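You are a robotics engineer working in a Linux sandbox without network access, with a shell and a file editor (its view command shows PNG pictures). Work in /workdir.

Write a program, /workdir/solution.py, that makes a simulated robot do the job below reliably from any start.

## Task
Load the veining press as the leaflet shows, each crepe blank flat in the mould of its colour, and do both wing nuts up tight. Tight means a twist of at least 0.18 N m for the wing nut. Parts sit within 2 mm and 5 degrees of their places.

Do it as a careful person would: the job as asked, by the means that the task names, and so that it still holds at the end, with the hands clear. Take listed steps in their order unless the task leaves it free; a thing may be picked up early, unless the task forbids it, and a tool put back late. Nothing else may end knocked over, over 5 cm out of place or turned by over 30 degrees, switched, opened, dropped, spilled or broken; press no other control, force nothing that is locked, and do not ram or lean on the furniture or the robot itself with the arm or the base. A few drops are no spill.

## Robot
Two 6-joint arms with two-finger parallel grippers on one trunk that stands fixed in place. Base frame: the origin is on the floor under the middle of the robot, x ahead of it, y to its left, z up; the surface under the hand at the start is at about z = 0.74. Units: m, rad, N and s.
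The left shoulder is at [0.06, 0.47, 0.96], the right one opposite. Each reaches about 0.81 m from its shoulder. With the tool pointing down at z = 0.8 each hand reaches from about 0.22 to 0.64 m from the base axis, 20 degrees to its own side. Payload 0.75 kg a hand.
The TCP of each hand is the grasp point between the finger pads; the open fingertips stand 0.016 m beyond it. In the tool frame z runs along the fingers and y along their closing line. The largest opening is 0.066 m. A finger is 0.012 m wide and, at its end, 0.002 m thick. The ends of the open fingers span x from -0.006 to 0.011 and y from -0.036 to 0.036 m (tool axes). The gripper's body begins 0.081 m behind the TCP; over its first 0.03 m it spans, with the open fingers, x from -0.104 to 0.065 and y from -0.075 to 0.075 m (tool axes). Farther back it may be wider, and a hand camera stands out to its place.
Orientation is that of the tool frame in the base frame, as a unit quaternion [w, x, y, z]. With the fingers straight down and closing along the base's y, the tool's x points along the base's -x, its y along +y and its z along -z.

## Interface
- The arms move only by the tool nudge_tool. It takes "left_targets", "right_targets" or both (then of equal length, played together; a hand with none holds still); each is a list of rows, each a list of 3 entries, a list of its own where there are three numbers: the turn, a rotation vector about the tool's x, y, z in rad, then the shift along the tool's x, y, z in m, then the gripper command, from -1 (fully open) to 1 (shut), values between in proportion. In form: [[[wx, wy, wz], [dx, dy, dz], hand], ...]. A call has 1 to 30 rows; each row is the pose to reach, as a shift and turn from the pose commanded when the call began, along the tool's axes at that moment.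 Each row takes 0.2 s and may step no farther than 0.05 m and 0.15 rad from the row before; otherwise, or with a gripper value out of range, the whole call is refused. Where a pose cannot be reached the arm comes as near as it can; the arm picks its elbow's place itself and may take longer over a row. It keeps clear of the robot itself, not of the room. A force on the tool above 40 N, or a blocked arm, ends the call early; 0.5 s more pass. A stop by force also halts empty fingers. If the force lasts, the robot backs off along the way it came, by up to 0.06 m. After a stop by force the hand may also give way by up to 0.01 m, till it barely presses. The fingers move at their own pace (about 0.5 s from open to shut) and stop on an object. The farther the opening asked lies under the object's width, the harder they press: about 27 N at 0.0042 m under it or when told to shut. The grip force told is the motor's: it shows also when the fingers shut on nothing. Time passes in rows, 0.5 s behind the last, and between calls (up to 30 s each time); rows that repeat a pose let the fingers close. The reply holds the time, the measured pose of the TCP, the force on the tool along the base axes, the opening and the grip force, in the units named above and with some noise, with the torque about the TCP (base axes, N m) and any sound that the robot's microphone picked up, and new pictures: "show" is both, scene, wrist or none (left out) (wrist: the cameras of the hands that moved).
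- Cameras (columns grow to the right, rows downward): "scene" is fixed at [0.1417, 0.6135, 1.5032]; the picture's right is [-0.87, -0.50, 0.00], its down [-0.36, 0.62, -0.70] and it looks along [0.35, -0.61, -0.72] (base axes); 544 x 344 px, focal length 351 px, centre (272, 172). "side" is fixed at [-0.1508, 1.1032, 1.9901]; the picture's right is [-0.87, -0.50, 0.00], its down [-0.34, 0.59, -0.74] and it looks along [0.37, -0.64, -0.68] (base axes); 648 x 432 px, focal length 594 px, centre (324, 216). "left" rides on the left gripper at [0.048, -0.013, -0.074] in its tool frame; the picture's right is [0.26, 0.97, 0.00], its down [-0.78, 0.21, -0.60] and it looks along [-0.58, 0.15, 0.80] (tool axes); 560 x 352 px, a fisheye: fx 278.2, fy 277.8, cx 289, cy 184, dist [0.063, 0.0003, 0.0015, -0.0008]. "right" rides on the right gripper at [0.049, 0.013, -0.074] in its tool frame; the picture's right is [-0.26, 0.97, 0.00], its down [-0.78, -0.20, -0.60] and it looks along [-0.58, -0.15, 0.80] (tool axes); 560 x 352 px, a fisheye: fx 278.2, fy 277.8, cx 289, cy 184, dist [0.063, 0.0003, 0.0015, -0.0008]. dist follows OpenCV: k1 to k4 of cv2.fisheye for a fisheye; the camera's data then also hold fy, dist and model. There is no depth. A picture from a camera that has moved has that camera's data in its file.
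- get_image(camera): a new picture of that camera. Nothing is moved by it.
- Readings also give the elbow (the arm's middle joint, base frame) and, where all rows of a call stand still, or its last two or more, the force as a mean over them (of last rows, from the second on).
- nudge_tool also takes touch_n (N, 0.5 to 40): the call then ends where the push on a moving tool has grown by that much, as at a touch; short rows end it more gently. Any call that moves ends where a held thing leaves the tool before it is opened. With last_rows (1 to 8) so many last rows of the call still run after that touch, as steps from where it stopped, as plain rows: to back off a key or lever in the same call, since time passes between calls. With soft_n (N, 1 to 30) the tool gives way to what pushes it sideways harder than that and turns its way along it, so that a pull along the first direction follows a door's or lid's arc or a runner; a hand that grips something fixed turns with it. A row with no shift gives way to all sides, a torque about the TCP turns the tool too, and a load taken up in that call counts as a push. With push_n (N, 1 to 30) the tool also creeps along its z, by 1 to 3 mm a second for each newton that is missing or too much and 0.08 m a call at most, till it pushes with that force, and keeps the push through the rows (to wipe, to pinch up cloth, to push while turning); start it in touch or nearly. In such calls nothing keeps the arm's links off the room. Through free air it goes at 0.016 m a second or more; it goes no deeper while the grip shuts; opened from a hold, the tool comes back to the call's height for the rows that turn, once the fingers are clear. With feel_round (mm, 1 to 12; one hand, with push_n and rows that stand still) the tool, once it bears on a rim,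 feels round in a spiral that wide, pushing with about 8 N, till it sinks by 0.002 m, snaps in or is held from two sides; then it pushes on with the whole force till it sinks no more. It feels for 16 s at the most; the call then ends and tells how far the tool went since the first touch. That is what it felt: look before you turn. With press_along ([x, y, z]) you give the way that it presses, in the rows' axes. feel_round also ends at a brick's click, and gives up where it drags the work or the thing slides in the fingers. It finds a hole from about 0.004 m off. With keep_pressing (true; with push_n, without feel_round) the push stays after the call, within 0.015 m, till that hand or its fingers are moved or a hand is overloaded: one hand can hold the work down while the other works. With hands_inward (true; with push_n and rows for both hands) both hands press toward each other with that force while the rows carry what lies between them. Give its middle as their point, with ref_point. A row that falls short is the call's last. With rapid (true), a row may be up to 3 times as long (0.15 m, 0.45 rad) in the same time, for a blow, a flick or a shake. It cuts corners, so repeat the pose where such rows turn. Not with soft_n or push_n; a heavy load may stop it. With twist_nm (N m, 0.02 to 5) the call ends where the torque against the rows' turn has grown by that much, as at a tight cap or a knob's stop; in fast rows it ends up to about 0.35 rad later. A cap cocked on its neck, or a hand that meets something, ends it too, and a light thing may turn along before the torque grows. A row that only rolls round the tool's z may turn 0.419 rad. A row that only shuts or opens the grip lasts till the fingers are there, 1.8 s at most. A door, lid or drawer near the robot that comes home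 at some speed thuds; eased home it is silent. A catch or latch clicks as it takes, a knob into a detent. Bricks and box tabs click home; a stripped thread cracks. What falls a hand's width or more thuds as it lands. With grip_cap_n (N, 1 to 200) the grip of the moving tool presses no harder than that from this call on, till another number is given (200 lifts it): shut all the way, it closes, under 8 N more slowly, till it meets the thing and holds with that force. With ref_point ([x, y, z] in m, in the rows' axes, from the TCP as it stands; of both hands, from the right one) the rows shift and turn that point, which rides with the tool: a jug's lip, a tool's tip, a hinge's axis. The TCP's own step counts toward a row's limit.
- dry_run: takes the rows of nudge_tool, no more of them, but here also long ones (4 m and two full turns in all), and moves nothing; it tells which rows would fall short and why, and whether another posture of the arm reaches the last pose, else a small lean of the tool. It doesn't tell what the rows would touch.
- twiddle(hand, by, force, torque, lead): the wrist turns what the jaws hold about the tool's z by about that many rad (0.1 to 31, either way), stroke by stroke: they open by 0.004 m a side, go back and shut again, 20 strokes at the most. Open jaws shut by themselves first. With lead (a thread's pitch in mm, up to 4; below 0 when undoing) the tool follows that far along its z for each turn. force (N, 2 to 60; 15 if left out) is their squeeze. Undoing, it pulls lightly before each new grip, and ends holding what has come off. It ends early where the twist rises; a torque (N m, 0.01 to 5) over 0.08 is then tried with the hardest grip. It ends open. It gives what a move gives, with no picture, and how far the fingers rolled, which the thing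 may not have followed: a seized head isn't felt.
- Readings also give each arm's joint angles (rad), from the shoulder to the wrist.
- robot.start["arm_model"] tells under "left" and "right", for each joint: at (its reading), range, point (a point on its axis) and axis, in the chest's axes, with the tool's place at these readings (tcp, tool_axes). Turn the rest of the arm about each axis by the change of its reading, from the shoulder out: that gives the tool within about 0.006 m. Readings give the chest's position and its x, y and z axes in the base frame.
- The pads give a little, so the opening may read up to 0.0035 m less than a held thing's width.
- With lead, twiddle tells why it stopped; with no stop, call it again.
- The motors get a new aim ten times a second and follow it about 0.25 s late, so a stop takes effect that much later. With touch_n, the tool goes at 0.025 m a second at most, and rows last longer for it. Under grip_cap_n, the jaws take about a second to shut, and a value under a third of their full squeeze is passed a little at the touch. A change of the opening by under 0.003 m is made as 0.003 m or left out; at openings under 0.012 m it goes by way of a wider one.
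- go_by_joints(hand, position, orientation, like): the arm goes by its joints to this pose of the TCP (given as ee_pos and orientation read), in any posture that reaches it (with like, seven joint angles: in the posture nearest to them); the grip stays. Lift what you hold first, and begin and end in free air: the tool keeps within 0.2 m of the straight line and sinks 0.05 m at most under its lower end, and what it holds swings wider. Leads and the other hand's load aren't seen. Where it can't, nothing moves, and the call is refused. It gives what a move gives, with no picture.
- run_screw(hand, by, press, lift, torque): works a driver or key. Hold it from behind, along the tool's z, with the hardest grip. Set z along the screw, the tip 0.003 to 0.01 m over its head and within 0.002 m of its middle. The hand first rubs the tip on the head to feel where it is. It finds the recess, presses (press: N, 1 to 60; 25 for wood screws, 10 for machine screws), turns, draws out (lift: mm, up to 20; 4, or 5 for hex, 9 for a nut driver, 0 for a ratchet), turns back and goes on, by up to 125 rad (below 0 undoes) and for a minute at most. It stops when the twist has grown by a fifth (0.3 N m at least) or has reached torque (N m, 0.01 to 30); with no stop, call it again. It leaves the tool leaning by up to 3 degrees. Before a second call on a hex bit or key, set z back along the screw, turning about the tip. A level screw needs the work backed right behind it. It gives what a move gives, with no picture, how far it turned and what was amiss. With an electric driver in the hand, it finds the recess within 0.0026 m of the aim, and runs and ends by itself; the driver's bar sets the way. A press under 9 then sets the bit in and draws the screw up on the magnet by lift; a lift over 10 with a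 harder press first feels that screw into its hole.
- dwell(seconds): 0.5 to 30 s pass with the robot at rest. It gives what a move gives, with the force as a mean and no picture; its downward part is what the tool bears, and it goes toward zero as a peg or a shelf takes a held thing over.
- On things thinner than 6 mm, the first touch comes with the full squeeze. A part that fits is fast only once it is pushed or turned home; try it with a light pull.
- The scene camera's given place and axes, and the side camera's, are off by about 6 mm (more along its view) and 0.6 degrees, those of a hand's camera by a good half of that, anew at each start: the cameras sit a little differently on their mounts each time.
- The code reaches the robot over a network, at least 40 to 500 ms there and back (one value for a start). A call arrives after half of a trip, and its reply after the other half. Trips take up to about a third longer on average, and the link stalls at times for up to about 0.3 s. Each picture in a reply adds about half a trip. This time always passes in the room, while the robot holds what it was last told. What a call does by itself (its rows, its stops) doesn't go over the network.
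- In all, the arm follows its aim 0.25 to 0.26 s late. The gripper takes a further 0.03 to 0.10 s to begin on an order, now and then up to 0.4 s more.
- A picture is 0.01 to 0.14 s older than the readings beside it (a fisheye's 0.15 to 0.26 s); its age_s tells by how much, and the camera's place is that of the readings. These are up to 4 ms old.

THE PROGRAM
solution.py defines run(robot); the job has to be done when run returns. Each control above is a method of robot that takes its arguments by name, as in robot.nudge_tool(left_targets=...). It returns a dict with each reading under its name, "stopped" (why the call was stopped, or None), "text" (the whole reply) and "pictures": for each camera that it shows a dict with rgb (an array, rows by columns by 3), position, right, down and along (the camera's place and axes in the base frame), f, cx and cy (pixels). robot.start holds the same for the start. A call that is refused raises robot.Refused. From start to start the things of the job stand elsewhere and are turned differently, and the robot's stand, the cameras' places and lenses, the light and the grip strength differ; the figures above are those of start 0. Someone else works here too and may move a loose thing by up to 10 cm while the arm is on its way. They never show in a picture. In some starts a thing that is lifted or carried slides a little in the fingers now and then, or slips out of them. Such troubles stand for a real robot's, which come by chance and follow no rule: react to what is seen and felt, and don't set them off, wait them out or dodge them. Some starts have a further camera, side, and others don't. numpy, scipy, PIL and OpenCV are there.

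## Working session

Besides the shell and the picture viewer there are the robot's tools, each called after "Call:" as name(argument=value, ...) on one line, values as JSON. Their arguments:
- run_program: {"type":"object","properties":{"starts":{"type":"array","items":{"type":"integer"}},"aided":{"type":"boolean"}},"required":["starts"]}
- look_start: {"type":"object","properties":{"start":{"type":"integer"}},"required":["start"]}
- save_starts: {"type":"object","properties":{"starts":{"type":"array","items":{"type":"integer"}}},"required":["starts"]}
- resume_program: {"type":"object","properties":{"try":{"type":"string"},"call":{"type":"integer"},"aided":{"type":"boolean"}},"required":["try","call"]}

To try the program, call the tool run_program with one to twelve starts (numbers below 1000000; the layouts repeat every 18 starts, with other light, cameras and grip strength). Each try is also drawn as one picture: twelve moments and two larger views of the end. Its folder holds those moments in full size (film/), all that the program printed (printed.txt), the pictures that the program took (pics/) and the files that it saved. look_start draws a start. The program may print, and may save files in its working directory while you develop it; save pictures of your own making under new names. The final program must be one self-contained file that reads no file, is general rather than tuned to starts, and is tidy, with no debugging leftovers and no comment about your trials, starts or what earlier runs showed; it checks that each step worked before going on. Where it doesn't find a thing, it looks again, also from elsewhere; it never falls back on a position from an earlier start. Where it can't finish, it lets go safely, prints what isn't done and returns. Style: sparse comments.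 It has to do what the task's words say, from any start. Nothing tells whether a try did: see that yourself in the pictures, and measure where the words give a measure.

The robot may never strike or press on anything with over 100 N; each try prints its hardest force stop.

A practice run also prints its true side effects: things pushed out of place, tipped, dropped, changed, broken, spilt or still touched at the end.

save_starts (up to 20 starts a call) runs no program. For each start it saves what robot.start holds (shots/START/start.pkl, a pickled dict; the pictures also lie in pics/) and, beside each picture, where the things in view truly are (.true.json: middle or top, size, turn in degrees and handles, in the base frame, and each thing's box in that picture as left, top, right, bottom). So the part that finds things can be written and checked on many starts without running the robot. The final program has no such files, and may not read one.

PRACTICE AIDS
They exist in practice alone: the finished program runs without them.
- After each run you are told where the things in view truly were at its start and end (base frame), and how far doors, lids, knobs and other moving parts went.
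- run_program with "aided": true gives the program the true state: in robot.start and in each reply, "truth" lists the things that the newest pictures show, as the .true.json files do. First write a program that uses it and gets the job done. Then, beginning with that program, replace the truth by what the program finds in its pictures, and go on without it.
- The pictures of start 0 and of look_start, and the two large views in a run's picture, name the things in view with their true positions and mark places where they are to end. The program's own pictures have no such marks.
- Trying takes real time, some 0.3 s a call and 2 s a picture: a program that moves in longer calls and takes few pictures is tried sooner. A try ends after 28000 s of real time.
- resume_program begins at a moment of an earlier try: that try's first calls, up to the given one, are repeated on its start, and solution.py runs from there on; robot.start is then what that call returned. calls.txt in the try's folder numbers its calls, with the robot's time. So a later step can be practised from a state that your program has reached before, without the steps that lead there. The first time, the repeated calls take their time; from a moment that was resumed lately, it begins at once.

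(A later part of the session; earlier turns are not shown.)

```bash
cd /workdir; cat src/p3_vision.py
```

```text
# ---------------------------------------------------------------- pictures

# Redness and yellowness beyond the table's, from log ratios of the channels: lowest and highest of each.
COLOURS = {
    "green": ((-1.0, -0.38), (-0.15, 0.7)),
    "pink": ((0.12, 0.6), (-0.75, -0.22)),
    "blue": ((-0.6, -0.2), (-0.8, -0.3)),
    "lime": ((-3.0, -0.7), (0.9, 6.0)),
    "magenta": ((0.8, 5.0), (-2.5, -0.45)),
    "orange": ((0.02, 0.17), (-0.12, 0.45)),
    "pale": ((-0.1, -0.022), (-0.17, 0.07)),
    "steel": ((-0.2, 0.05), (-0.55, -0.17)),
    "brass": ((-0.8, 0.2), (0.36, 6.0)),
    "gleam": ((-0.4, -0.11), (-0.12, 0.6)),
}
SHINY = ("steel", "brass")


def sample(image, pixels):
    shape, row = pixels.shape[:-1], pixels.reshape(-1, 2).astype(np.float32)
    grid = np.pad(row, ((0, -len(row) % 512), (0, 0))).reshape(-1, 512, 2)
    values = cv2.remap(image, grid[..., 0], grid[..., 1], cv2.INTER_LINEAR, borderMode=cv2.BORDER_CONSTANT)
    return values.reshape((-1,) + image.shape[2:])[:len(row)].reshape(shape + image.shape[2:])


def camera_of(picture):
    u, _, v = np.linalg.svd(np.array([picture["right"], picture["down"], picture["along"]], float).T)
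    return frame(picture["position"], u @ v)


class View:
    """A picture from a hand camera. Its place follows the arm's calibration."""

    def __init__(self, picture, arm):
        self.arm, self.q = arm, arm.q.copy()
        self.focal = np.array([picture["f"], picture.get("fy", picture["f"])])
        self.centre = np.array([picture["cx"], picture["cy"]], float)
        self.bend = np.array(picture["dist"], float)
        rgb = np.asarray(picture["rgb"], np.float32)
        logs = np.log(cv2.GaussianBlur(rgb, (0, 0), 1.0) + 4)
        tones = np.dstack([logs[..., 0] - logs[..., 1], logs[..., 1] - logs[..., 2], logs.max(2)])
        if arm.table_tones is None:
            wood = (tones[..., 2] > 4.2) & (tones[..., 0] > 0.04) & (tones[..., 1] > 0.15)
            arm.table_tones = np.median(tones[wood], 0)
        self.tones = tones - arm.table_tones
        self.tones[..., 0] -= 0.3 * self.tones[..., 1]
        self.clear, self.glaring = self.not_fingers(), rgb[..., :2].min(2) > 235
        red_green, green_blue, brightness = arm.table_tones
        white = np.exp(brightness - np.cumsum([0, red_green - 0.17, green_blue - 0.32]))
        self.image = cv2.GaussianBlur(rgb, (0, 0), 0.7) / white.astype(np.float32)
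        self.tints = 2 * (self.image - self.image.mean(2, keepdims=True))

    def not_fingers(self):
        dark = (self.tones[..., 2] < -0.85).astype(np.uint8)
        _, labels = cv2.connectedComponents(dark)
        thick = cv2.erode((self.tones[..., 2] < -1.2).astype(np.uint8), np.ones((19, 19), np.uint8)) > 0
        fingers = np.isin(labels, np.unique(labels[thick])) & (dark > 0)
        clear = cv2.erode(1 - fingers.astype(np.float32), np.ones((7, 7), np.uint8))
        clear[:3], clear[-3:], clear[:, :3], clear[:, -3:] = 0, 0, 0, 0
        return clear

    def hand(self, errors=None):
        return self.arm.placed(self.q, errors)

    def place(self, errors=None):
        errors = self.arm.errors if errors is None else errors
        return self.hand(errors) @ self.arm.seat @ twist(errors[CAMERA])

    def pixels(self, local, errors=None):
        """Where points, given in the camera's frame, lie in the picture."""
        lens = (self.arm.errors if errors is None else errors)[LENS]
        radius = np.maximum(np.hypot(local[..., 0], local[..., 1]), 1e-9)
        angle = np.minimum(np.arctan2(radius, local[..., 2]), 1.5)
        bent = angle * np.polyval(np.r_[self.bend[::-1], 1], angle ** 2)
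        return self.centre + lens[:2] + self.focal * (1 + lens[2]) * local[..., :2] * (bent / radius)[..., None]

    def project(self, points):
        return self.pixels(apply(inverse(self.place()), points))

    def sight(self, pixel):
        """The direction in which a pixel looks."""
        lens = self.arm.errors[LENS]
        flat_offset = (pixel - self.centre - lens[:2]) / (self.focal * (1 + lens[2])) + 1e-9
        angle = bent = np.linalg.norm(flat_offset)
        for _ in range(6):
            angle = bent / np.polyval(np.r_[self.bend[::-1], 1], angle ** 2)
        return self.place()[:3, :3] @ np.r_[np.sin(angle) * flat_offset / bent, np.cos(angle)]

    def sees(self, points):
        return sample(self.clear, self.project(points)) > 0.99

    def paint(self, points, clear):
        """Marks the part of the picture that some points span as in sight or as hidden."""
        hull = cv2.convexHull(np.round(self.project(points)).astype(np.int32))
        cv2.fillConvexPoly(self.clear, hull, clear)
        cv2.polylines(self.clear, [hull], True, clear, 9)

    def likeness(self, colour):
        """From 0 to 1 for each pixel."""
        result = np.clip((self.tones[..., 2] + 1.3) / 0.3, 0, 1)
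        for channel, (low, high) in enumerate(COLOURS[colour]):
            value, blur = self.tones[..., channel], 0.1 * min(high - low, 1.5)
            result = result * np.clip(np.minimum(value - low, high - value) / (2 * blur) + 0.5, 0, 1)
        return result.astype(np.float32)

    def edges_near(self, edges, pose, reach, image):
        """Finds the picture's edge across each edge point: pixels, normals, and which were seen and found."""
        relative = inverse(self.place()) @ pose
        at = self.pixels(apply(relative, edges[:, :3]))
        along = unit(self.pixels(apply(relative, edges[:, :3] + 1e-4 * edges[:, 3:])) - at + 1e-9)
        across = along[:, ::-1] * [1, -1]
        steps = np.arange(-reach - 1, reach + 1.01, 0.5)
        profile = sum(sample(image, (at + k * along)[:, None] + steps[:, None] * across[:, None]) for k in (-1, 0, 1))
        slope = np.linalg.norm(profile[:, 2:] - profile[:, :-2], axis=2) / 3
        steps, rows = steps[1:-1], np.arange(len(at))
        peak = np.pad((slope[:, 1:-1] >= slope[:, :-2]) & (slope[:, 1:-1] >= slope[:, 2:]), ((0, 0), (1, 1)))
        best = np.argmax((peak * slope * np.exp(-0.5 * (steps / reach) ** 2))[:, 1:-1], 1) + 1
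        before, top, after = (slope[rows, best + k] for k in (-1, 0, 1))
        offset = steps[best] + 0.25 * np.clip((before - after) / np.minimum(before - 2 * top + after, -1e-6), -2, 2)
        found = at + offset[:, None] * across
        seen = (sample(self.clear, at) > 0.99) & (sample(self.clear, found) > 0.99)
        return found, across, seen, seen & peak[rows, best] & (top > 0.02)


# ---------------------------------------------------------------- shapes

STUD_SPACING, STUD_RADIUS, STUD_TIP, STUD_HEIGHT = 0.132, 0.0039, 0.0031, 0.096
BASE, PLATE, POCKET = 0.022, 0.014, 0.004
STUDS = np.array([[STUD_SPACING / 2, 0, 0], [-STUD_SPACING / 2, 0, 0]])


def rim(corners, z, step=0.003):
    """Points and tangents along a closed outline."""
    parts = []
    for start, end in zip(corners, np.roll(corners, -1, 0)):
        count = max(int(np.linalg.norm(end - start) / step), 1)
        points = start + (end - start) * ((np.arange(count) + 0.5) / count)[:, None]
        parts.append(np.c_[points, np.full(count, z), np.tile(unit(end - start), (count, 1)), np.zeros(count)])
    return np.vstack(parts)


def rectangle(length, width):
    return np.array([[1, 1], [-1, 1], [-1, -1], [1, -1]]) * [length / 2, width / 2]


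def circle(radius, x=0.0, count=24):
    angles = np.arange(count) * 2 * np.pi / count
    return np.c_[x + radius * np.cos(angles), radius * np.sin(angles)]


def lens(length, width):
    x = np.linspace(-1, 1, 15)[:-1]
    half = np.c_[x * length / 2, (1 - x ** 2) * width / 2]
    return np.vstack([half, -half])


class Shape:
    """A flat-topped thing. Its frame lies in the middle of its underside, with x along it."""

    def __init__(self, name, colour, outline, height, marks=(), period=np.pi):
        self.name, self.colour, self.outline, self.height, self.period = name, colour, outline, height, period
        self.length, self.width = np.ptp(outline, axis=0)
        self.rims = np.vstack([rim(corners, height) for corners in (outline, *marks)])
        grid = np.mgrid[-1:1:25j, -1:1:9j].reshape(2, -1).T * [self.length / 2, self.width / 2] * 0.85
        inside = [cv2.pointPolygonTest((1e3 * outline).astype(np.float32), tuple(1.1e3 * p), False) > 0 for p in grid]
        self.face = np.c_[grid[inside], np.full(sum(inside), height)]
        self.hull = np.vstack([rim(outline, z, 0.01)[:, :3] for z in (0, height)])
        self.lumps, self.holes = [self.hull], np.array([np.r_[mark.mean(0), 0] for mark in marks])

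    def edges(self, eye):
        return self.rims


class Studs:
    """The steel parts of the press's studs over a stack, and the washers on them if there are any."""
    name, colour, period = "studs", "steel", np.pi

    def __init__(self, stack, feet=STUDS, washers=False):
        self.feet, self.stack, self.washers = feet, stack, washers
        self.heights = np.arange(max(stack + 0.005, 0.066), STUD_HEIGHT - 0.003, 0.0007)[:, None]

    def edges(self, eye):
        parts = []
        for stud in self.feet:
            sight = (eye - stud) * [1, 1, 0]
            angle = np.arccos(min(STUD_RADIUS / np.linalg.norm(sight), 1))
            for side in (1, -1):
                foot = stud + STUD_RADIUS * turn(side * angle * Z) @ unit(sight)
                parts.append(np.c_[foot + self.heights * Z, np.tile(Z, (len(self.heights), 1))])
            top = rim(circle(STUD_TIP, stud[0], 32), STUD_HEIGHT)
            parts.append(top[unit(top[:, :2] - stud[:2]) @ unit(sight[:2]) < (0.6 if self.washers else -0.4)])
            if self.washers:
                parts.append(rim(circle(0.012, stud[0], 32), self.stack + 0.003))
        return np.vstack(parts)


HOLES = [circle(0.0045, x) for x in STUDS[:, 0]]
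LEAF_MOULD = Shape("leaf mould", "green", rectangle(0.16, 0.05), PLATE, HOLES)
PETAL_MOULD = Shape("petal mould", "pink", rectangle(0.16, 0.05), PLATE, HOLES)
COVER_MOULD = Shape("cover mould", "blue", rectangle(0.16, 0.05), PLATE, HOLES)
PRESSURE_PLATE = Shape("pressure plate", "orange", rectangle(0.176, 0.052), PLATE, HOLES)
LEAF_BLANK = Shape("leaf blank", "lime", lens(0.084, 0.03), 0.0018)
PETAL_BLANK = Shape("petal blank", "magenta", lens(0.084, 0.03), 0.0018)
WASHERS = [Shape("washer", "steel", circle(0.012, count=40), 0.003, [circle(0.0044)], period=0) for _ in STUDS]
BOARD = Shape("blank board", "pale", rectangle(0.21, 0.27), 0.018)
PRESS = Shape("press base", "orange", rectangle(0.198, 0.088), BASE - 0.0013)

# Stands and pegs on the blank board: x, y, length, width, top.
BOARD_FITTINGS = ([(x, y, size, size, 0.031) for x in (0.06, -0.06) for y, size in ((-0.1, 0.018), (-0.035, 0.007))]
                  + [(0, y, 0.062, 0.013, 0.026) for y in (0.035, 0.1)])
PEGS = np.array([[0.06, -0.035, 0.021], [-0.06, -0.035, 0.021]])
RACK_PARTS = [(0, 0, 0.2, 0.31, 0.018), (0.03, 0, 0.008, 0.3, 0.026), (-0.03, 0, 0.008, 0.3, 0.026)]


# ---------------------------------------------------------------- finding and measuring

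def least_squares(misses, start, spread, scale, rounds=3, prior=None):
    """Robust Gauss-Newton; spread tells how far each unknown may be from its prior."""
    x = np.array(start, float)
    prior = x.copy() if prior is None else prior
    for _ in range(rounds):
        miss = misses(x)
        slopes = np.stack([(misses(x + 1e-3 * step) - miss) / 1e-3 for step in np.diag(spread)], 1)
        weights = 1 / (scale ** 2 + miss ** 2) / 4
        normal = slopes.T @ (slopes * weights[:, None]) + np.eye(len(x))
        x -= spread * np.linalg.solve(normal, slopes.T @ (weights * miss) + (x - prior) / spread)
    return x


class Sighting:
    """The edges of one shape as found in one view."""

    def __init__(self, shape, pose, view, reach):
        self.shape, self.view = shape, view
        edges = shape.edges(apply(inverse(pose), view.place()[:3, 3]))
        image = view.tints if isinstance(shape, Studs) and not shape.washers else view.image
        found, across, seen, good = view.edges_near(edges, pose, reach, image)
        self.points, self.found, self.across = edges[good, :3], found[good], across[good]
        self.seen, self.total = seen.sum(), len(edges)

    def misses(self, relative, errors=None):
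        return ((self.view.pixels(apply(relative, self.points), errors) - self.found) * self.across).sum(1)


LEVEL = np.array([0.02, 0.02, 1e-5, 1e-5, 1e-5, 0.2])
NEARLY_LEVEL = np.array([0.02, 0.02, 0.002, 0.015, 0.015, 0.2])
FREE = np.array([0.02, 0.02, 0.02, 0.1, 0.1, 0.2])
TUMBLED = np.repeat([0.005, 0.2], 3)
IN_HAND = np.array([0.01, 0.005, 0.005, 0.05, 0.1, 0.05])


def fit(shape, pose, views, spread=LEVEL, reaches=(10, 6, 3, 2, 1.5), axes=np.eye(3)):
    """Moves the pose till the shape's edges lie on those in the views. The spread is along the axes.

    Returns it with the share of the edges in sight that match, and the share in sight.
    """
    x = np.zeros(6)
    eyes = [inverse(view.place()) for view in views]
    for reach in reaches:
        sightings = [Sighting(shape, nudged(pose, x, axes), view, reach) for view in views]

        def misses(change):
            now = nudged(pose, change, axes)
            return np.concatenate([s.misses(eye @ now) for s, eye in zip(sightings, eyes)])

        x = least_squares(misses, x, spread, 0.15 * reach, 2, np.zeros(6))
    seen = sum(s.seen for s in sightings)
    return nudged(pose, x, axes), (abs(misses(x)) < 0.8).sum() / max(seen, 10), seen / sum(s.total for s in sightings)


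def like(pose, other, shape):
    """The same pose of a symmetric thing, turned to be nearest to another."""
    angle = yaw_of(inverse(pose) @ other)
    return pose @ flat(0, 0, 0, angle - wrap(angle, shape.period) if shape.period else angle)


def coloured(shape, pose, view):
    """How much of the shape's top has its colour, as far as it is in sight."""
    points = apply(pose, shape.face)
    seen = view.sees(points)
    return sample(view.likeness(shape.colour), view.project(points))[seen].sum() / max(seen.sum(), 10)


def held_pose(shape, view, seat):
    """Where a held thing is, also if it has slid or tipped between the pads; None if it isn't seen there."""
    best, middle, axes = (0, None), np.array([0, 0, FINGERTIP - 0.005]), view.hand()[:3, :3]
    if shape.colour in SHINY:
        gap = view.arm.opening / 2 - 0.003
        view.paint(apply(view.hand(), list(itertools.product((-0.025, 0.025), (-gap, gap), (0.005, 0.03)))), 1)
        tipping = 0.01 if shape in NUTS else 1
        spread = IN_HAND * [1, 1, 0.01, tipping, tipping, 1]
        pose, matched, _ = fit(shape, view.hand() @ seat, [view], spread, (10, 6, 3, 2, 1.5), axes)
        best = matched + 0.15, pose
    slides = itertools.product((0, 0.003, 0.007), (0, 0.004, -0.004), (0, 1, -1, 2, -2, 4, -4))
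    for down, along, tip in sorted(slides, key=lambda s: s[0] + abs(s[1]) + 0.002 * abs(s[2])):
        if best[0] > 0.87:
            break
        guess = shifted(turned(seat, tip * 0.004 / shape.length * Y, middle), (along, 0, down))
        pose, matched, seen = fit(shape, view.hand() @ guess, [view], IN_HAND, (6, 3, 2, 1.5), axes)
        if matched > best[0] and seen > 0.25 and (shape.colour in SHINY or coloured(shape, pose, view) > 0.5):
            best = matched, pose
    return best[1] if best[0] > 0.6 else None


def candidates(shape, view, near, radius, count=3):
    """Level poses within a radius of a point where the view shows a patch of the shape's size and colour."""
    cell = shape.length / 60 + 0.0004
    rim_width = max(0.008, 3 * cell)
    half = int((np.hypot(shape.length, shape.width) / 2 + rim_width) / cell) + 1
    steps = np.arange(-int(radius / cell) - half, int(radius / cell) + half + 1) * cell
    grid = np.dstack([*np.meshgrid(near[0] + steps, near[1] + steps), np.full((len(steps),) * 2, near[2])])
    pixels = view.project(grid + shape.height / 2 * Z)
    votes = (2 * sample(view.likeness(shape.colour), pixels) - 1) * (sample(view.clear, pixels) > 0.99)
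    scores, yaws = [], np.arange(0, shape.period + 1e-6, np.pi / 40)
    for yaw in yaws:
        inside = np.zeros((2 * half + 1,) * 2, np.uint8)
        corners = shape.outline @ turn(yaw * Z)[:2, :2].T / cell + half
        cv2.fillPoly(inside, [np.round(16 * corners).astype(np.int32)], 1, shift=4)
        around = (cv2.distanceTransform(1 - inside, cv2.DIST_L2, 3) <= rim_width / cell) - inside
        kernel = inside / inside.sum() - 0.6 * around / around.sum()
        scores.append(cv2.filter2D(votes.astype(np.float32), -1, kernel.astype(np.float32), borderType=cv2.BORDER_CONSTANT))
    best, which = np.max(scores, 0), np.argmax(scores, 0)
    best[(np.linalg.norm(grid - near, axis=2) > radius) | (best < cv2.dilate(best, np.ones((9, 9), np.uint8)))] = -1
    poses = []
    for _ in range(count):
        spot = np.unravel_index(np.argmax(best), best.shape)
        if best[spot] < 0.5:
            break
        poses.append(flat(*grid[spot], yaws[which[spot]]))
        best[np.linalg.norm(grid - grid[spot], axis=2) < 0.6 * shape.width] = -1
    return poses


def detect(shape, view, near, radius, spread=NEARLY_LEVEL):
    """Poses of the shape in one view, the most certain first."""
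    results = []
    for guess in candidates(shape, view, near, radius):
        away = unit((guess[:3, 3] - view.place()[:3, 3]) * [1, 1, 0])
        best = (0.5, None)
        for shift in (0 * away, away, -away, guess[:3, 0], -guess[:3, 0], guess[:3, 1], -guess[:3, 1]):
            pose, matched, seen = fit(shape, shifted(guess, 0.5 * max(shape.height, 0.004) * shift), [view], spread, (8, 5, 3, 2, 1.5))
            if matched > best[0] and seen > 0.4 and coloured(shape, pose, view) > 0.5:
                best = matched, pose
            if best[0] > 0.85:
                break
        if best[1] is not None:
            results.append((-best[0] - coloured(shape, best[1], view), best[1]))
    return cheapest_first(results)


def bundle(arm, groups, scale):
    """Fits the arm's errors to groups [pose, sightings] of level things at rest."""
    size = len(ERROR_SPREAD)

    def level(k, x):
        dx, dy, dyaw = x[size + 3 * k:size + 3 * k + 3]
        return groups[k][0] @ flat(dx, dy, 0, dyaw)

    def misses(x):
        eyes = {view: inverse(view.place(x[:size])) for view in {s.view for _, group in groups for s in group}}
        return np.concatenate([s.misses(eyes[s.view] @ level(k, x), x[:size])
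                               for k, (_, group) in enumerate(groups) for s in group])

    spread = np.r_[ERROR_SPREAD, [0.05, 0.05, 0.3] * len(groups)]
    start = np.r_[arm.errors, np.zeros(3 * len(groups))]
    x = least_squares(misses, start, spread, scale, 3, start * (spread < 1e-5))
    for k, pose in enumerate([level(k, x) for k in range(len(groups))]):
        groups[k][0] = pose
    arm.errors = x[:size]


def calibrate(arm, views, things):
    """Calibrates from views of things, given as (shape, rough pose). Returns their poses, or None if they don't agree."""
    groups = []
    for shape, pose in things:
        found = [(view, detect(shape, view, pose[:3, 3], 0.07, NEARLY_LEVEL if arm.groups else FREE)) for view in views]
        group = [Sighting(shape, like(poses[0], pose, shape), view, 1.5) for view, poses in found if poses]
        groups.append([pose, group])
    if len({s.view for _, group in groups for s in group}) < 0.5 * len(views):
        return None
    before = arm.errors, [pose for pose, _ in arm.groups]
    for scale in (20, 4, 1):
        bundle(arm, arm.groups + groups, scale)
    for reach in (4, 2):
        for (shape, _), group in zip(things, groups):
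            parts = [shape, Studs(BASE)] if shape is PRESS else [shape]
            group[1] = [Sighting(part, group[0], view, reach) for part in parts for view in views]
        bundle(arm, arm.groups + groups, 0.15 * reach)
    misses = np.concatenate([s.misses(inverse(s.view.place()) @ pose) for pose, group in groups for s in group])
    arm.typical = np.mean(abs(misses) < 0.8) * len(misses) / sum(s.seen for _, group in groups for s in group)
    if (abs(misses) < 0.8).sum() < 0.6 * sum(s.seen for _, group in groups for s in group):
        arm.errors = before[0]
        for group, pose in zip(arm.groups, before[1]):
            group[0] = pose
        return None
    arm.groups += groups
    return [pose for pose, _ in groups]
```

```bash
cd /workdir; cat src/p4_nut.py src/p5_bench.py
```

```text
# ---------------------------------------------------------------- wing nuts

HUB_RADIUS, HUB_HEIGHT, BORE_RADIUS, WING_THICKNESS = 0.008, 0.012, 0.004, 0.003
WING = np.array([[7, 3.2], [14.3, 6.3], [19.4, 14.7], [18.4, 21], [12.4, 21], [7, 11.3]]) * 1e-3


class Prism:
    """A convex outline drawn out from one height to another, placed by a pose."""

    def __init__(self, outline, low, high, pose):
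        sides = unit(np.roll(outline, -1, 0) - outline)
        normals = np.r_[np.c_[sides[:, 1], -sides[:, 0], 0 * sides[:, 0]], [-Z, Z]]
        count = len(outline)
        self.limits = np.r_[(normals[:count, :2] * outline).sum(1), -low, high]
        edges, faces = [], []
        for k in range(count):
            for start, end, pair in ((np.r_[outline[k - 1], low], np.r_[outline[k], low], ((k - 1) % count, count)),
                                     (np.r_[outline[k - 1], high], np.r_[outline[k], high], ((k - 1) % count, count + 1)),
                                     (np.r_[outline[k], low], np.r_[outline[k], high], ((k - 1) % count, k))):
                steps = max(int(np.linalg.norm(end - start) / 0.001), 1)
                for part in (np.arange(steps) + 0.5) / steps:
                    edges.append(np.r_[apply(pose, start + part * (end - start)), pose[:3, :3] @ unit(end - start)])
                    faces.append(pair)
        self.edges, self.faces = np.array(edges), np.array(faces)
        self.normals = normals @ pose[:3, :3].T
        self.limits += self.normals @ pose[:3, 3]

    def silhouette(self, eye):
        facing = self.normals @ eye > self.limits
        return self.edges[facing[self.faces[:, 0]] != facing[self.faces[:, 1]]]

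    def crossed(self, eye, points):
        """How far along the lines of sight they enter the prism, as a share of the way to the points; inf if not."""
        rates = (points - eye) @ self.normals.T + 1e-12
        shares = (self.limits + 0.0002 - self.normals @ eye) / rates
        enter, leave = np.where(rates < 0, shares, -np.inf).max(1), np.where(rates > 0, shares, np.inf).min(1)
        return np.where(enter < leave, enter, np.inf)


class Nut:
    """A wing nut. Its frame lies in the middle of its seat, with x along the wings."""
    name, colour, period = "wing nut", "brass", np.pi
    length, width, height = 0.039, 2 * HUB_RADIUS, 0.021
    holes, middle = np.zeros((1, 3)), np.array([0, 0, 0.009])

    def __init__(self):
        wings = [flat(0, 0, 0, yaw) @ frame(axes=turn(np.pi / 2 * X)) for yaw in (0, np.pi)]
        self.parts = [Prism(circle(HUB_RADIUS, count=32), 0, HUB_HEIGHT, np.eye(4))]
        self.parts += [Prism(WING, -WING_THICKNESS / 2, WING_THICKNESS / 2, pose) for pose in wings]
        self.lumps = [part.edges[:, :3] for part in self.parts]
        self.hull = np.vstack([lump[::4] for lump in self.lumps])
        inner = [apply(pose, np.c_[WING.mean(0) + share * (WING - WING.mean(0)), np.zeros(6)]) for pose in wings for share in (0.4, 0.8)]
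        self.face = np.vstack(inner + [np.c_[circle(0.0068, count=8), np.full(8, z)] for z in (0.001, HUB_HEIGHT - 0.001)])

    def edges(self, eye):
        """The outline as seen from a point, and the rim of the bore."""
        found = []
        for part in self.parts:
            edges = part.silhouette(eye)
            free = np.all([np.isinf(other.crossed(eye, edges[:, :3])) for other in self.parts if other is not part], 0)
            found.append(edges[free])
        if abs(unit(eye - self.middle)[2]) > 0.4:
            bore = rim(circle(BORE_RADIUS), HUB_HEIGHT * (eye[2] > 0))
            found.append(bore[np.all([wing.crossed(eye, bore[:, :3]) > 1 for wing in self.parts[1:]], 0)])
        return np.vstack(found)


NUTS = [Nut() for _ in STUDS]
NUT, NUT_HEIGHTS = NUTS[0], (TABLE + 0.009, BOARD_TOP + 0.009)


def brassiness(view):
    return np.maximum(view.likeness("brass"), view.likeness("gleam") * (view.tones[..., 2] > 0.05))


def off_brass(view):
    """For each pixel, how far it is from any that may show brass."""
    possible = (brassiness(view) > 0.3) | (view.clear < 0.5) | view.glaring
    return cv2.distanceTransform((~possible).astype(np.uint8), cv2.DIST_L2, 3)


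def brass_spots(views, heights):
    """Points where the views agree on a patch of brass of a nut's size, the most certain first."""
    rays = []
    for view in views:
        mask = ((brassiness(view) > 0.6) & (view.clear > 0.5)).astype(np.uint8)
        mask = cv2.morphologyEx(mask, cv2.MORPH_OPEN, np.ones((3, 3), np.uint8))
        mask = cv2.morphologyEx(mask, cv2.MORPH_CLOSE, np.ones((7, 7), np.uint8))
        _, labels, stats, centres = cv2.connectedComponentsWithStats(mask)
        depth = cv2.distanceTransform(mask, cv2.DIST_L2, 3)
        for k in range(1, len(centres)):
            eye, sight = view.place()[:3, 3], view.sight(centres[k])
            scale = (BOARD_TOP - eye[2]) / min(sight[2], -0.3) / view.focal[0]
            if sight[2] < -0.3 and max(stats[k, 2:4]) * scale < 0.06 and depth[labels == k].max() * scale > 0.0035:
                rays.append((eye, sight))
    spots = []
    while rays:
        eyes, sights = np.array(rays).transpose(1, 0, 2)
        points = np.vstack([eyes + sights * ((z - eyes[:, 2]) / sights[:, 2])[:, None] for z in heights])
        gaps = np.linalg.norm(np.cross(points[:, None] - eyes, sights), axis=2)
        best = np.argmax(np.maximum(0.015 - gaps, 0).sum(1))
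        near = gaps[best] < 0.015
        across = np.eye(3) - sights[near, :, None] * sights[near, None]
        spot = np.linalg.solve(across.sum(0) + 0.05 * np.eye(3), np.einsum("kij,kj->i", across, eyes[near]) + 0.05 * points[best])
        if near.sum() > max(0.5 * sum(view.sees(spot) for view in views), min(len(views) - 1, 1)) and spot[0] < 0.75:
            spots.append(spot)
        rays = [ray for ray, gap in zip(rays, gaps[best]) if gap > 0.022]
    return spots


def overlap(pose, view, brass):
    """How well a nut's silhouette and the brass about it agree in a view."""
    drawn = np.zeros(brass.shape, np.uint8)
    for lump in NUT.lumps:
        cv2.fillConvexPoly(drawn, cv2.convexHull(np.round(16 * view.project(apply(pose, lump))).astype(np.int32)), 1, shift=4)
    inner, around = cv2.erode(drawn, np.ones((3, 3), np.uint8)) * view.clear, (cv2.dilate(drawn, np.ones((21, 21), np.uint8)) - drawn)
    return (inner * np.maximum(brass, view.glaring)).sum() / max(inner.sum() + (around * brass).sum(), 100)


def nut_freedom(pose):
    """How a nut at rest may be off a pose: the spread and its axes."""
    lying = abs(pose[2, 2]) < 0.05
    axes = turn(np.arctan2(pose[1, 2], pose[0, 2]) * Z)
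    return np.array([0.005, 0.005, 0.0003, 0.1 if lying else 1e-4, 1e-4, 0.2]), axes


RESTING = [np.eye(3), turn(2.13 * X)] + [turn(np.pi / 2 * X) @ turn(roll * Z) for roll in (-0.32, 0, 0.32)]


def nut_pose(views, spot):
    """The pose of the nut that several views show about at a point; None if there is none."""
    maps, eyes = [off_brass(view) for view in views], [inverse(view.place()) for view in views]
    brass = [(brassiness(view) > 0.5) * view.clear for view in views]
    sight = sum(unit(view.place()[:3, 3] - spot) for view in views)

    def strays(points):
        return np.concatenate([sample(m, v.pixels(apply(e, points))) for m, v, e in zip(maps, views, eyes)], -1)

    def at(height, axes):
        return frame(spot + sight * (height - spot[2]) / sight[2] - axes @ NUT.middle, axes)

    resting = [at(floor - ((NUT.hull - NUT.middle) @ axes[2]).min(), turn(yaw * Z) @ axes)
               for floor in (TABLE, BOARD_TOP) for axes in RESTING for yaw in np.arange(32) * np.pi / 16]
    tumbled = [at(spot[2], axes) for axes in Rotation.random(1500, random_state=0).as_matrix()]
    best = (0.62, None)
    for guesses, freedom, doubt in ((resting, nut_freedom, 0), (tumbled, lambda pose: (TUMBLED, np.eye(3)), 0.05)):
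        misfit = (np.minimum(strays(np.array([apply(guess, NUT.face) for guess in guesses])), 10) ** 2).mean(1)
        for k in np.argsort(misfit)[:14]:
            spread, axes = freedom(guesses[k])
            change = least_squares(lambda x: strays(apply(nudged(guesses[k], x, axes), NUT.hull)), np.zeros(6), spread, 2, 6)
            pose, matched, seen = fit(NUT, nudged(guesses[k], change, axes), views, spread, (5, 3, 2, 1.5, 1.5), axes)
            merit = (matched + np.mean([overlap(pose, *pair) for pair in zip(views, brass)])) / 2 - doubt
            if merit > best[0] and seen > 0.5:
                best = merit, pose
        if best[0] > 0.82:
            break
    return best[1]

# ---------------------------------------------------------------- getting about

def hand_points(opening):
    """Points on the outside of the hand, in the tool frame."""
    points = [(x, side * (opening / 2 + y), FINGERTIP - back)
              for back in np.r_[0:0.03:0.005, 0.03:0.1:0.012] for side in (1, -1)
              for x in np.linspace(-0.006 - 0.1 * back, 0.006 + 0.2 * back, 3) for y in (0, 0.002 + 0.41 * back)]
    body = np.mgrid[-0.104:0.065:13j, -0.075:0.075:11j, -0.081:-0.081:1j].reshape(3, -1).T
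    sides = [rim(rectangle(0.169, 0.15) - [0.0195, 0], z, 0.025)[:, :3] for z in (-0.11, -0.14)]
    camera = [(0.048 + 0.78 * up, y, -0.074 + 0.6 * up) for up in (-0.016, 0, 0.016) for y in np.linspace(-0.03, 0.03, 7)]
    return np.vstack([points, body, camera, *sides])


def block(pose, length, width, height):
    return inverse(pose), np.array([length / 2, width / 2, height])


def block_of(shape, pose):
    level = flat(*pose[:3, 3], yaw_of(pose))
    points = apply(inverse(level) @ pose, shape.hull)
    low, high = points.min(0), points.max(0)
    return block(level @ frame((low + high) * [0.5, 0.5, 0]), *(high - low)[:2], high[2])


FIXTURES = ([block(flat(0, 0, TABLE, 0), 0.37, 2.0, 0.105)] + [block(flat(0.06, y, TABLE, 0), 0.2, 0.2, 0.3) for y in (0.47, -0.47)]
            + [block(flat(0.5, y, TABLE, 0), 1.0, 0.2, 1.0) for y in (0.78, -0.78)])
CLUTTER = [block(flat(0.6, y, TABLE, 0), 0.36, 0.3, 0.09) for y in (0.62, -0.62)]
LEAFLET_FOOT, LEAFLET_NORMAL = np.array([0.74, 0, TABLE]), unit(np.array([-0.81, 0, 0.58]))


def distances(points, blocks):
    """For each point, how far it is from the nearest block; less than zero inside one."""
    frames, sizes = map(np.array, zip(*blocks))
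    local = points @ frames[:, :3, :3].transpose(0, 2, 1) + frames[:, None, :3, 3]
    local[..., :2] = abs(local[..., :2])
    beyond = local - sizes[:, None]
    return (np.linalg.norm(np.maximum(beyond, 0), axis=2) + np.minimum(beyond.max(2), 0)).min(0)


def clearance(points, blocks):
    """The least distance from some blocks, the leaflet and the table."""
    return min((points[:, 2] - TABLE).min(), ((points - LEAFLET_FOOT) @ LEAFLET_NORMAL).min(), distances(points, blocks).min())


class Bench:
    """The two arms and what is known about the things on the table."""

    def __init__(self, robot):
        self.left, self.right = Arm(robot, "left"), Arm(robot, "right")
        self.parked = set()
        self.press = self.board = self.rack = None
        self.loose = {}
        self.stack, self.top, self.bare, self.washered = BASE, None, [0, 1], []
        self.random = np.random.default_rng(0)

    def blocks(self, without=None):
        blocks = list(FIXTURES)
        if self.press is not None and without is not PRESS:
            blocks += [block(self.press, 0.2, 0.09, BASE), block(self.press, 0.176, 0.052, self.stack)]
            blocks += [block(self.press @ frame(stud), *((0.012, 0.012, STUD_HEIGHT) if k in self.bare else (0.04, 0.04, 0.109)))
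                       for k, stud in enumerate(STUDS)]
        if self.board is not None and without is not BOARD:
            blocks.append(block(self.board, BOARD.length, BOARD.width, BOARD.height))
            blocks += [block(self.board @ frame((x, y, 0)), *size) for x, y, *size in BOARD_FITTINGS]
        if self.rack is not None:
            blocks += [block(self.rack @ frame((x, y, 0)), *size) for x, y, *size in RACK_PARTS]
        return blocks + [block_of(shape, pose) for shape, pose in self.loose.items() if shape is not without]

    def outside(self, arm):
        points = hand_points(max(arm.opening, arm.width))
        return points if arm.held is None else np.vstack([points, apply(arm.held[1], arm.held[0].hull)])

    def take_turn(self, arm):
        """Gets the other arm out of the way."""
        other = self.left if arm is self.right else self.right
        if other not in self.parked:
            self.parked.add(other)
            self.move(other, frame((0.33, 0.41 * other.sign, 1.0), pointing(0)))
        self.parked.discard(arm)

    def travel(self, arm, pose):
        self.take_turn(arm)
        self.move(arm, pose)

    def move(self, arm, pose):
        """Goes to a pose, no higher over things than needed."""
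        points, blocks, start = self.outside(arm), self.blocks(), arm.target
        margin = min(0.02, *(clearance(apply(end, points), blocks) - 0.002 for end in (start, pose)))
        for height in min(start[2, 3], pose[2, 3]) + np.arange(0, 0.26, 0.02):
            first, second = (self.raised(arm, end, height) for end in (start, pose))
            across = list(np.linspace(arm.joints(first), arm.joints(second), 25))
            if all(clearance(apply(arm.placed(q), points), blocks) > margin for q in across):
                break
        if not arm.run_through(arm.between(start, first) + across + arm.between(second, pose)):
            arm.resync()
            raise Trouble(f"the {arm.side} arm was stopped on its way")

    @staticmethod
    def raised(arm, pose, height):
        pose = shifted(pose, max(height - pose[2, 3], 0) * Z)
        wrist = pose[:3, 3] - HAND * pose[:3, 2] - apply(arm.mount(arm.errors), arm.shoulder)
        spare = np.sqrt(max(STRETCH ** 2 - wrist[2] ** 2, 0)) / np.hypot(*wrist[:2])
        return shifted(pose, min(spare - 1, 0) * wrist * [1, 1, 0])

    # ------------------------------------------------------------ looking

    def viewpoints(self, arm, points, ranges, lean=0.3, count=60):
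        """Random poses from which the hand camera has the points in sight, the best first."""
        if arm.view is None:
            self.snap(arm)
        middle, blocks, outside = points.mean(0), CLUTTER + self.blocks(), self.outside(arm)
        radial = np.arctan2(*(middle - arm.shoulder)[1::-1])
        camera, found = arm.seat @ twist(arm.errors[CAMERA]), []
        for _ in range(40 * count):
            yaw, pitch, slope, ahead, aside = self.random.uniform(-1, 1, 5)
            axes = pointing(radial + 2.2 * yaw, lean * pitch, lean * slope)
            wide = 0.25 if arm.held is None else 0.9
            sight = unit(np.array([-0.35 - 0.35 * ahead, wide * aside + 0.08 * arm.sign, 1]))
            pose = frame(middle - axes @ (camera[:3, 3] + self.random.uniform(*ranges) * sight), axes)
            if not arm.reaches(pose, 0.04):
                continue
            share = np.mean(sample(arm.view.clear, arm.view.pixels(apply(inverse(pose @ camera), points))) > 0.99)
            hand = apply(pose, outside)
            if share > 0.6 and hand[:, 2].min() > TABLE + 0.055 and clearance(hand, blocks) > 0.02:
                lines = points[::len(points) // 12 + 1] + np.arange(0.008, 0.05, 0.008)[:, None, None] * -(axes @ sight)
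                hidden = (distances(lines.reshape(-1, 3), blocks[:len(blocks) - len(self.loose)]) < 0).reshape(len(lines), -1).any(0)
                found.append((share - hidden.mean(), pose))
                if len(found) == count:
                    break
        return sorted(found, key=lambda item: -item[0])

    def peer(self, arm, pose):
        self.travel(arm, pose)
        return self.snap(arm)

    @staticmethod
    def snap(arm, closely=False):
        """Takes a picture, and from it how a held thing sits in the fingers."""
        view = arm.look()
        if arm.held is not None:
            shape, seat = arm.held
            pose = held_pose(shape, view, seat) if arm.opening > arm.pinched - 0.004 else None
            if pose is not None:
                arm.held = shape, inverse(view.hand()) @ pose
            elif closely or arm.opening < arm.pinched - 0.004:
                raise Trouble(f"the {shape.name} is not in the fingers as it was")
            for part in shape.lumps:
                view.paint(apply(view.hand() @ arm.held[1], part), 0)
        return view

    def views_of(self, arm, points, ranges, count=2):
        """Pictures of some points from different sides, with little travel."""
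        middle, views = points.mean(0), []
        for lean in (0.3, 0.6, 0.9):
            options = self.viewpoints(arm, points, ranges, lean)
            if len(options) > 15:
                break
        for _ in range(count if options else 0):
            def merit(option):
                share, pose = option
                sight = unit((pose @ arm.seat)[:3, 3] - middle)
                apart_by = min([np.linalg.norm(sight - unit(v.place()[:3, 3] - middle)) for v in views] + [0.7])
                return 2 * share + 1.5 * apart_by + 0.5 * sight[2] - 0.1 * abs(arm.joints(pose) - arm.goal).max()
            views.append(self.peer(arm, max(options, key=merit)[1]))
        return views

    def measure(self, arm, shape, pose, spread=FREE, count=2):
        """The pose of a thing, from near by; None if it isn't about there."""
        if shape in NUTS:
            return self.measure_nut(arm, apply(pose, NUT.middle))
        size = max(shape.length, shape.width)
        points = apply(pose, shape.edges(np.ones(3))[::5, :3])
        views = self.views_of(arm, points, (0.12 + 0.3 * size, 0.15 + 0.6 * size), count)
        best = (0.5, None)
        for view in views:
            for guess in detect(shape, view, pose[:3, 3], 0.03, spread)[:2]:
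                result, matched, _ = fit(shape, like(guess, pose, shape), views, spread, (6, 3, 2, 1.5))
                if matched > best[0]:
                    best = matched, result
        return best[1]

    def measure_nut(self, arm, middle):
        views = self.views_of(arm, middle + np.c_[circle(0.02, count=11), np.full(11, -0.004)], (0.12, 0.17), 3)
        for spot in sorted(brass_spots(views, [middle[2]]), key=lambda spot: np.linalg.norm(spot - middle)):
            pose = nut_pose(views, spot) if np.linalg.norm(spot - middle) < 0.035 else None
            if pose is not None:
                return pose
        return None

    def survey(self, arm, near):
        """Yields pictures of a place, then of all the table that the arm can see."""
        spots = [near[:2], near[:2]] + [(x, y * arm.sign) for x, y in ((0.55, 0.3), (0.58, 0.05), (0.35, 0.0), (0.33, 0.3), (0.55, 0.48))] * 2
        for x, y in spots:
            patch = np.c_[circle(0.1, count=12) + [x, y], np.full(12, BOARD_TOP)]
            yield from self.views_of(arm, patch, (0.27, 0.36), 1)

    def sightings(self, shape, view, height, spread):
        """Rough poses of what may be a thing in a picture from farther off."""
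        if shape in NUTS:
            return [frame(spot - NUT.middle) for spot in brass_spots([view], NUT_HEIGHTS)]
        below = view.place() @ np.r_[0, -0.05, 0.27, 1]
        return detect(shape, view, np.r_[below[:2], height], 0.25, spread)

    def mistaken(self, shape, pose, reach=0.015):
        """Whether a pose is off the work area, or that of the thing's twin."""
        others = [p for s, p in self.loose.items() if s.name == shape.name and s is not shape]
        if self.press is not None:
            taken = self.washered if shape in WASHERS else [k for k in (0, 1) if k not in self.bare] if shape in NUTS else []
            others += [self.press @ frame(STUDS[k] + self.stack * Z) for k in taken]
        x, y, _ = pose[:3, 3]
        return not (0.17 < x < 0.76 and abs(y) < 0.6) or any(apart(pose, other)[0] < reach for other in others)

    def find(self, arm, shape, near, spread=FREE):
        """Looks for a thing where it was, then farther and farther away, and measures it."""
        tried = []
        for view in self.survey(arm, near):
            for guess in self.sightings(shape, view, near[2], spread):
                if not self.mistaken(shape, guess, 0.025) and sum(apart(guess, other)[0] < 0.02 for other in tried) < 2:
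                    tried.append(guess)
                    pose = self.measure(arm, shape, guess, spread)
                    if pose is not None and not self.mistaken(shape, pose):
                        return pose
        raise Trouble(f"the {shape.name} was not found")

    def locate(self, arm, shape, near):
        """Measures a loose thing, after a search if it isn't where it was."""
        pose = self.measure(arm, shape, self.loose[shape]) if shape in self.loose else None
        if pose is None or self.mistaken(shape, pose):
            pose = self.find(arm, shape, self.loose.pop(shape, frame(near))[:3, 3])
        self.loose[shape] = pose
        return pose

    def calibrate(self, arm, shapes, near, count=11):
        """Views things that lie level at a known height from many postures. Returns their poses."""
        for view in self.survey(arm, near):
            things = [(shape, flat(*poses[0][:2, 3], near[2], yaw_of(poses[0]))) for shape in shapes
                      for poses in [detect(shape, view, near, 0.25, FREE)] if poses]
            if len(things) < len(shapes):
                continue
            points = np.vstack([apply(pose, shape.rims[::7, :3]) for shape, pose in things])
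            size = np.linalg.norm(points - points.mean(0), axis=1).max()
            options = [pose for _, pose in self.viewpoints(arm, points, (0.08 + size, 0.19 + size), 0.5, 120)[:80]]
            joints = np.array([arm.joints(pose) for pose in options]) * [1, 1, 1, 1, 1, 0.5]
            chosen = [0]
            while len(chosen) < count:
                chosen.append(np.argmax(np.linalg.norm(joints[:, None] - joints[chosen], axis=2).min(1)))
            views = [self.peer(arm, options[k]) for k in sorted(chosen, key=lambda k: joints[k, 5])]
            poses = calibrate(arm, views, things)
            if poses is not None:
                return poses
        raise Trouble(f"the {arm.side} camera could not be calibrated")
```

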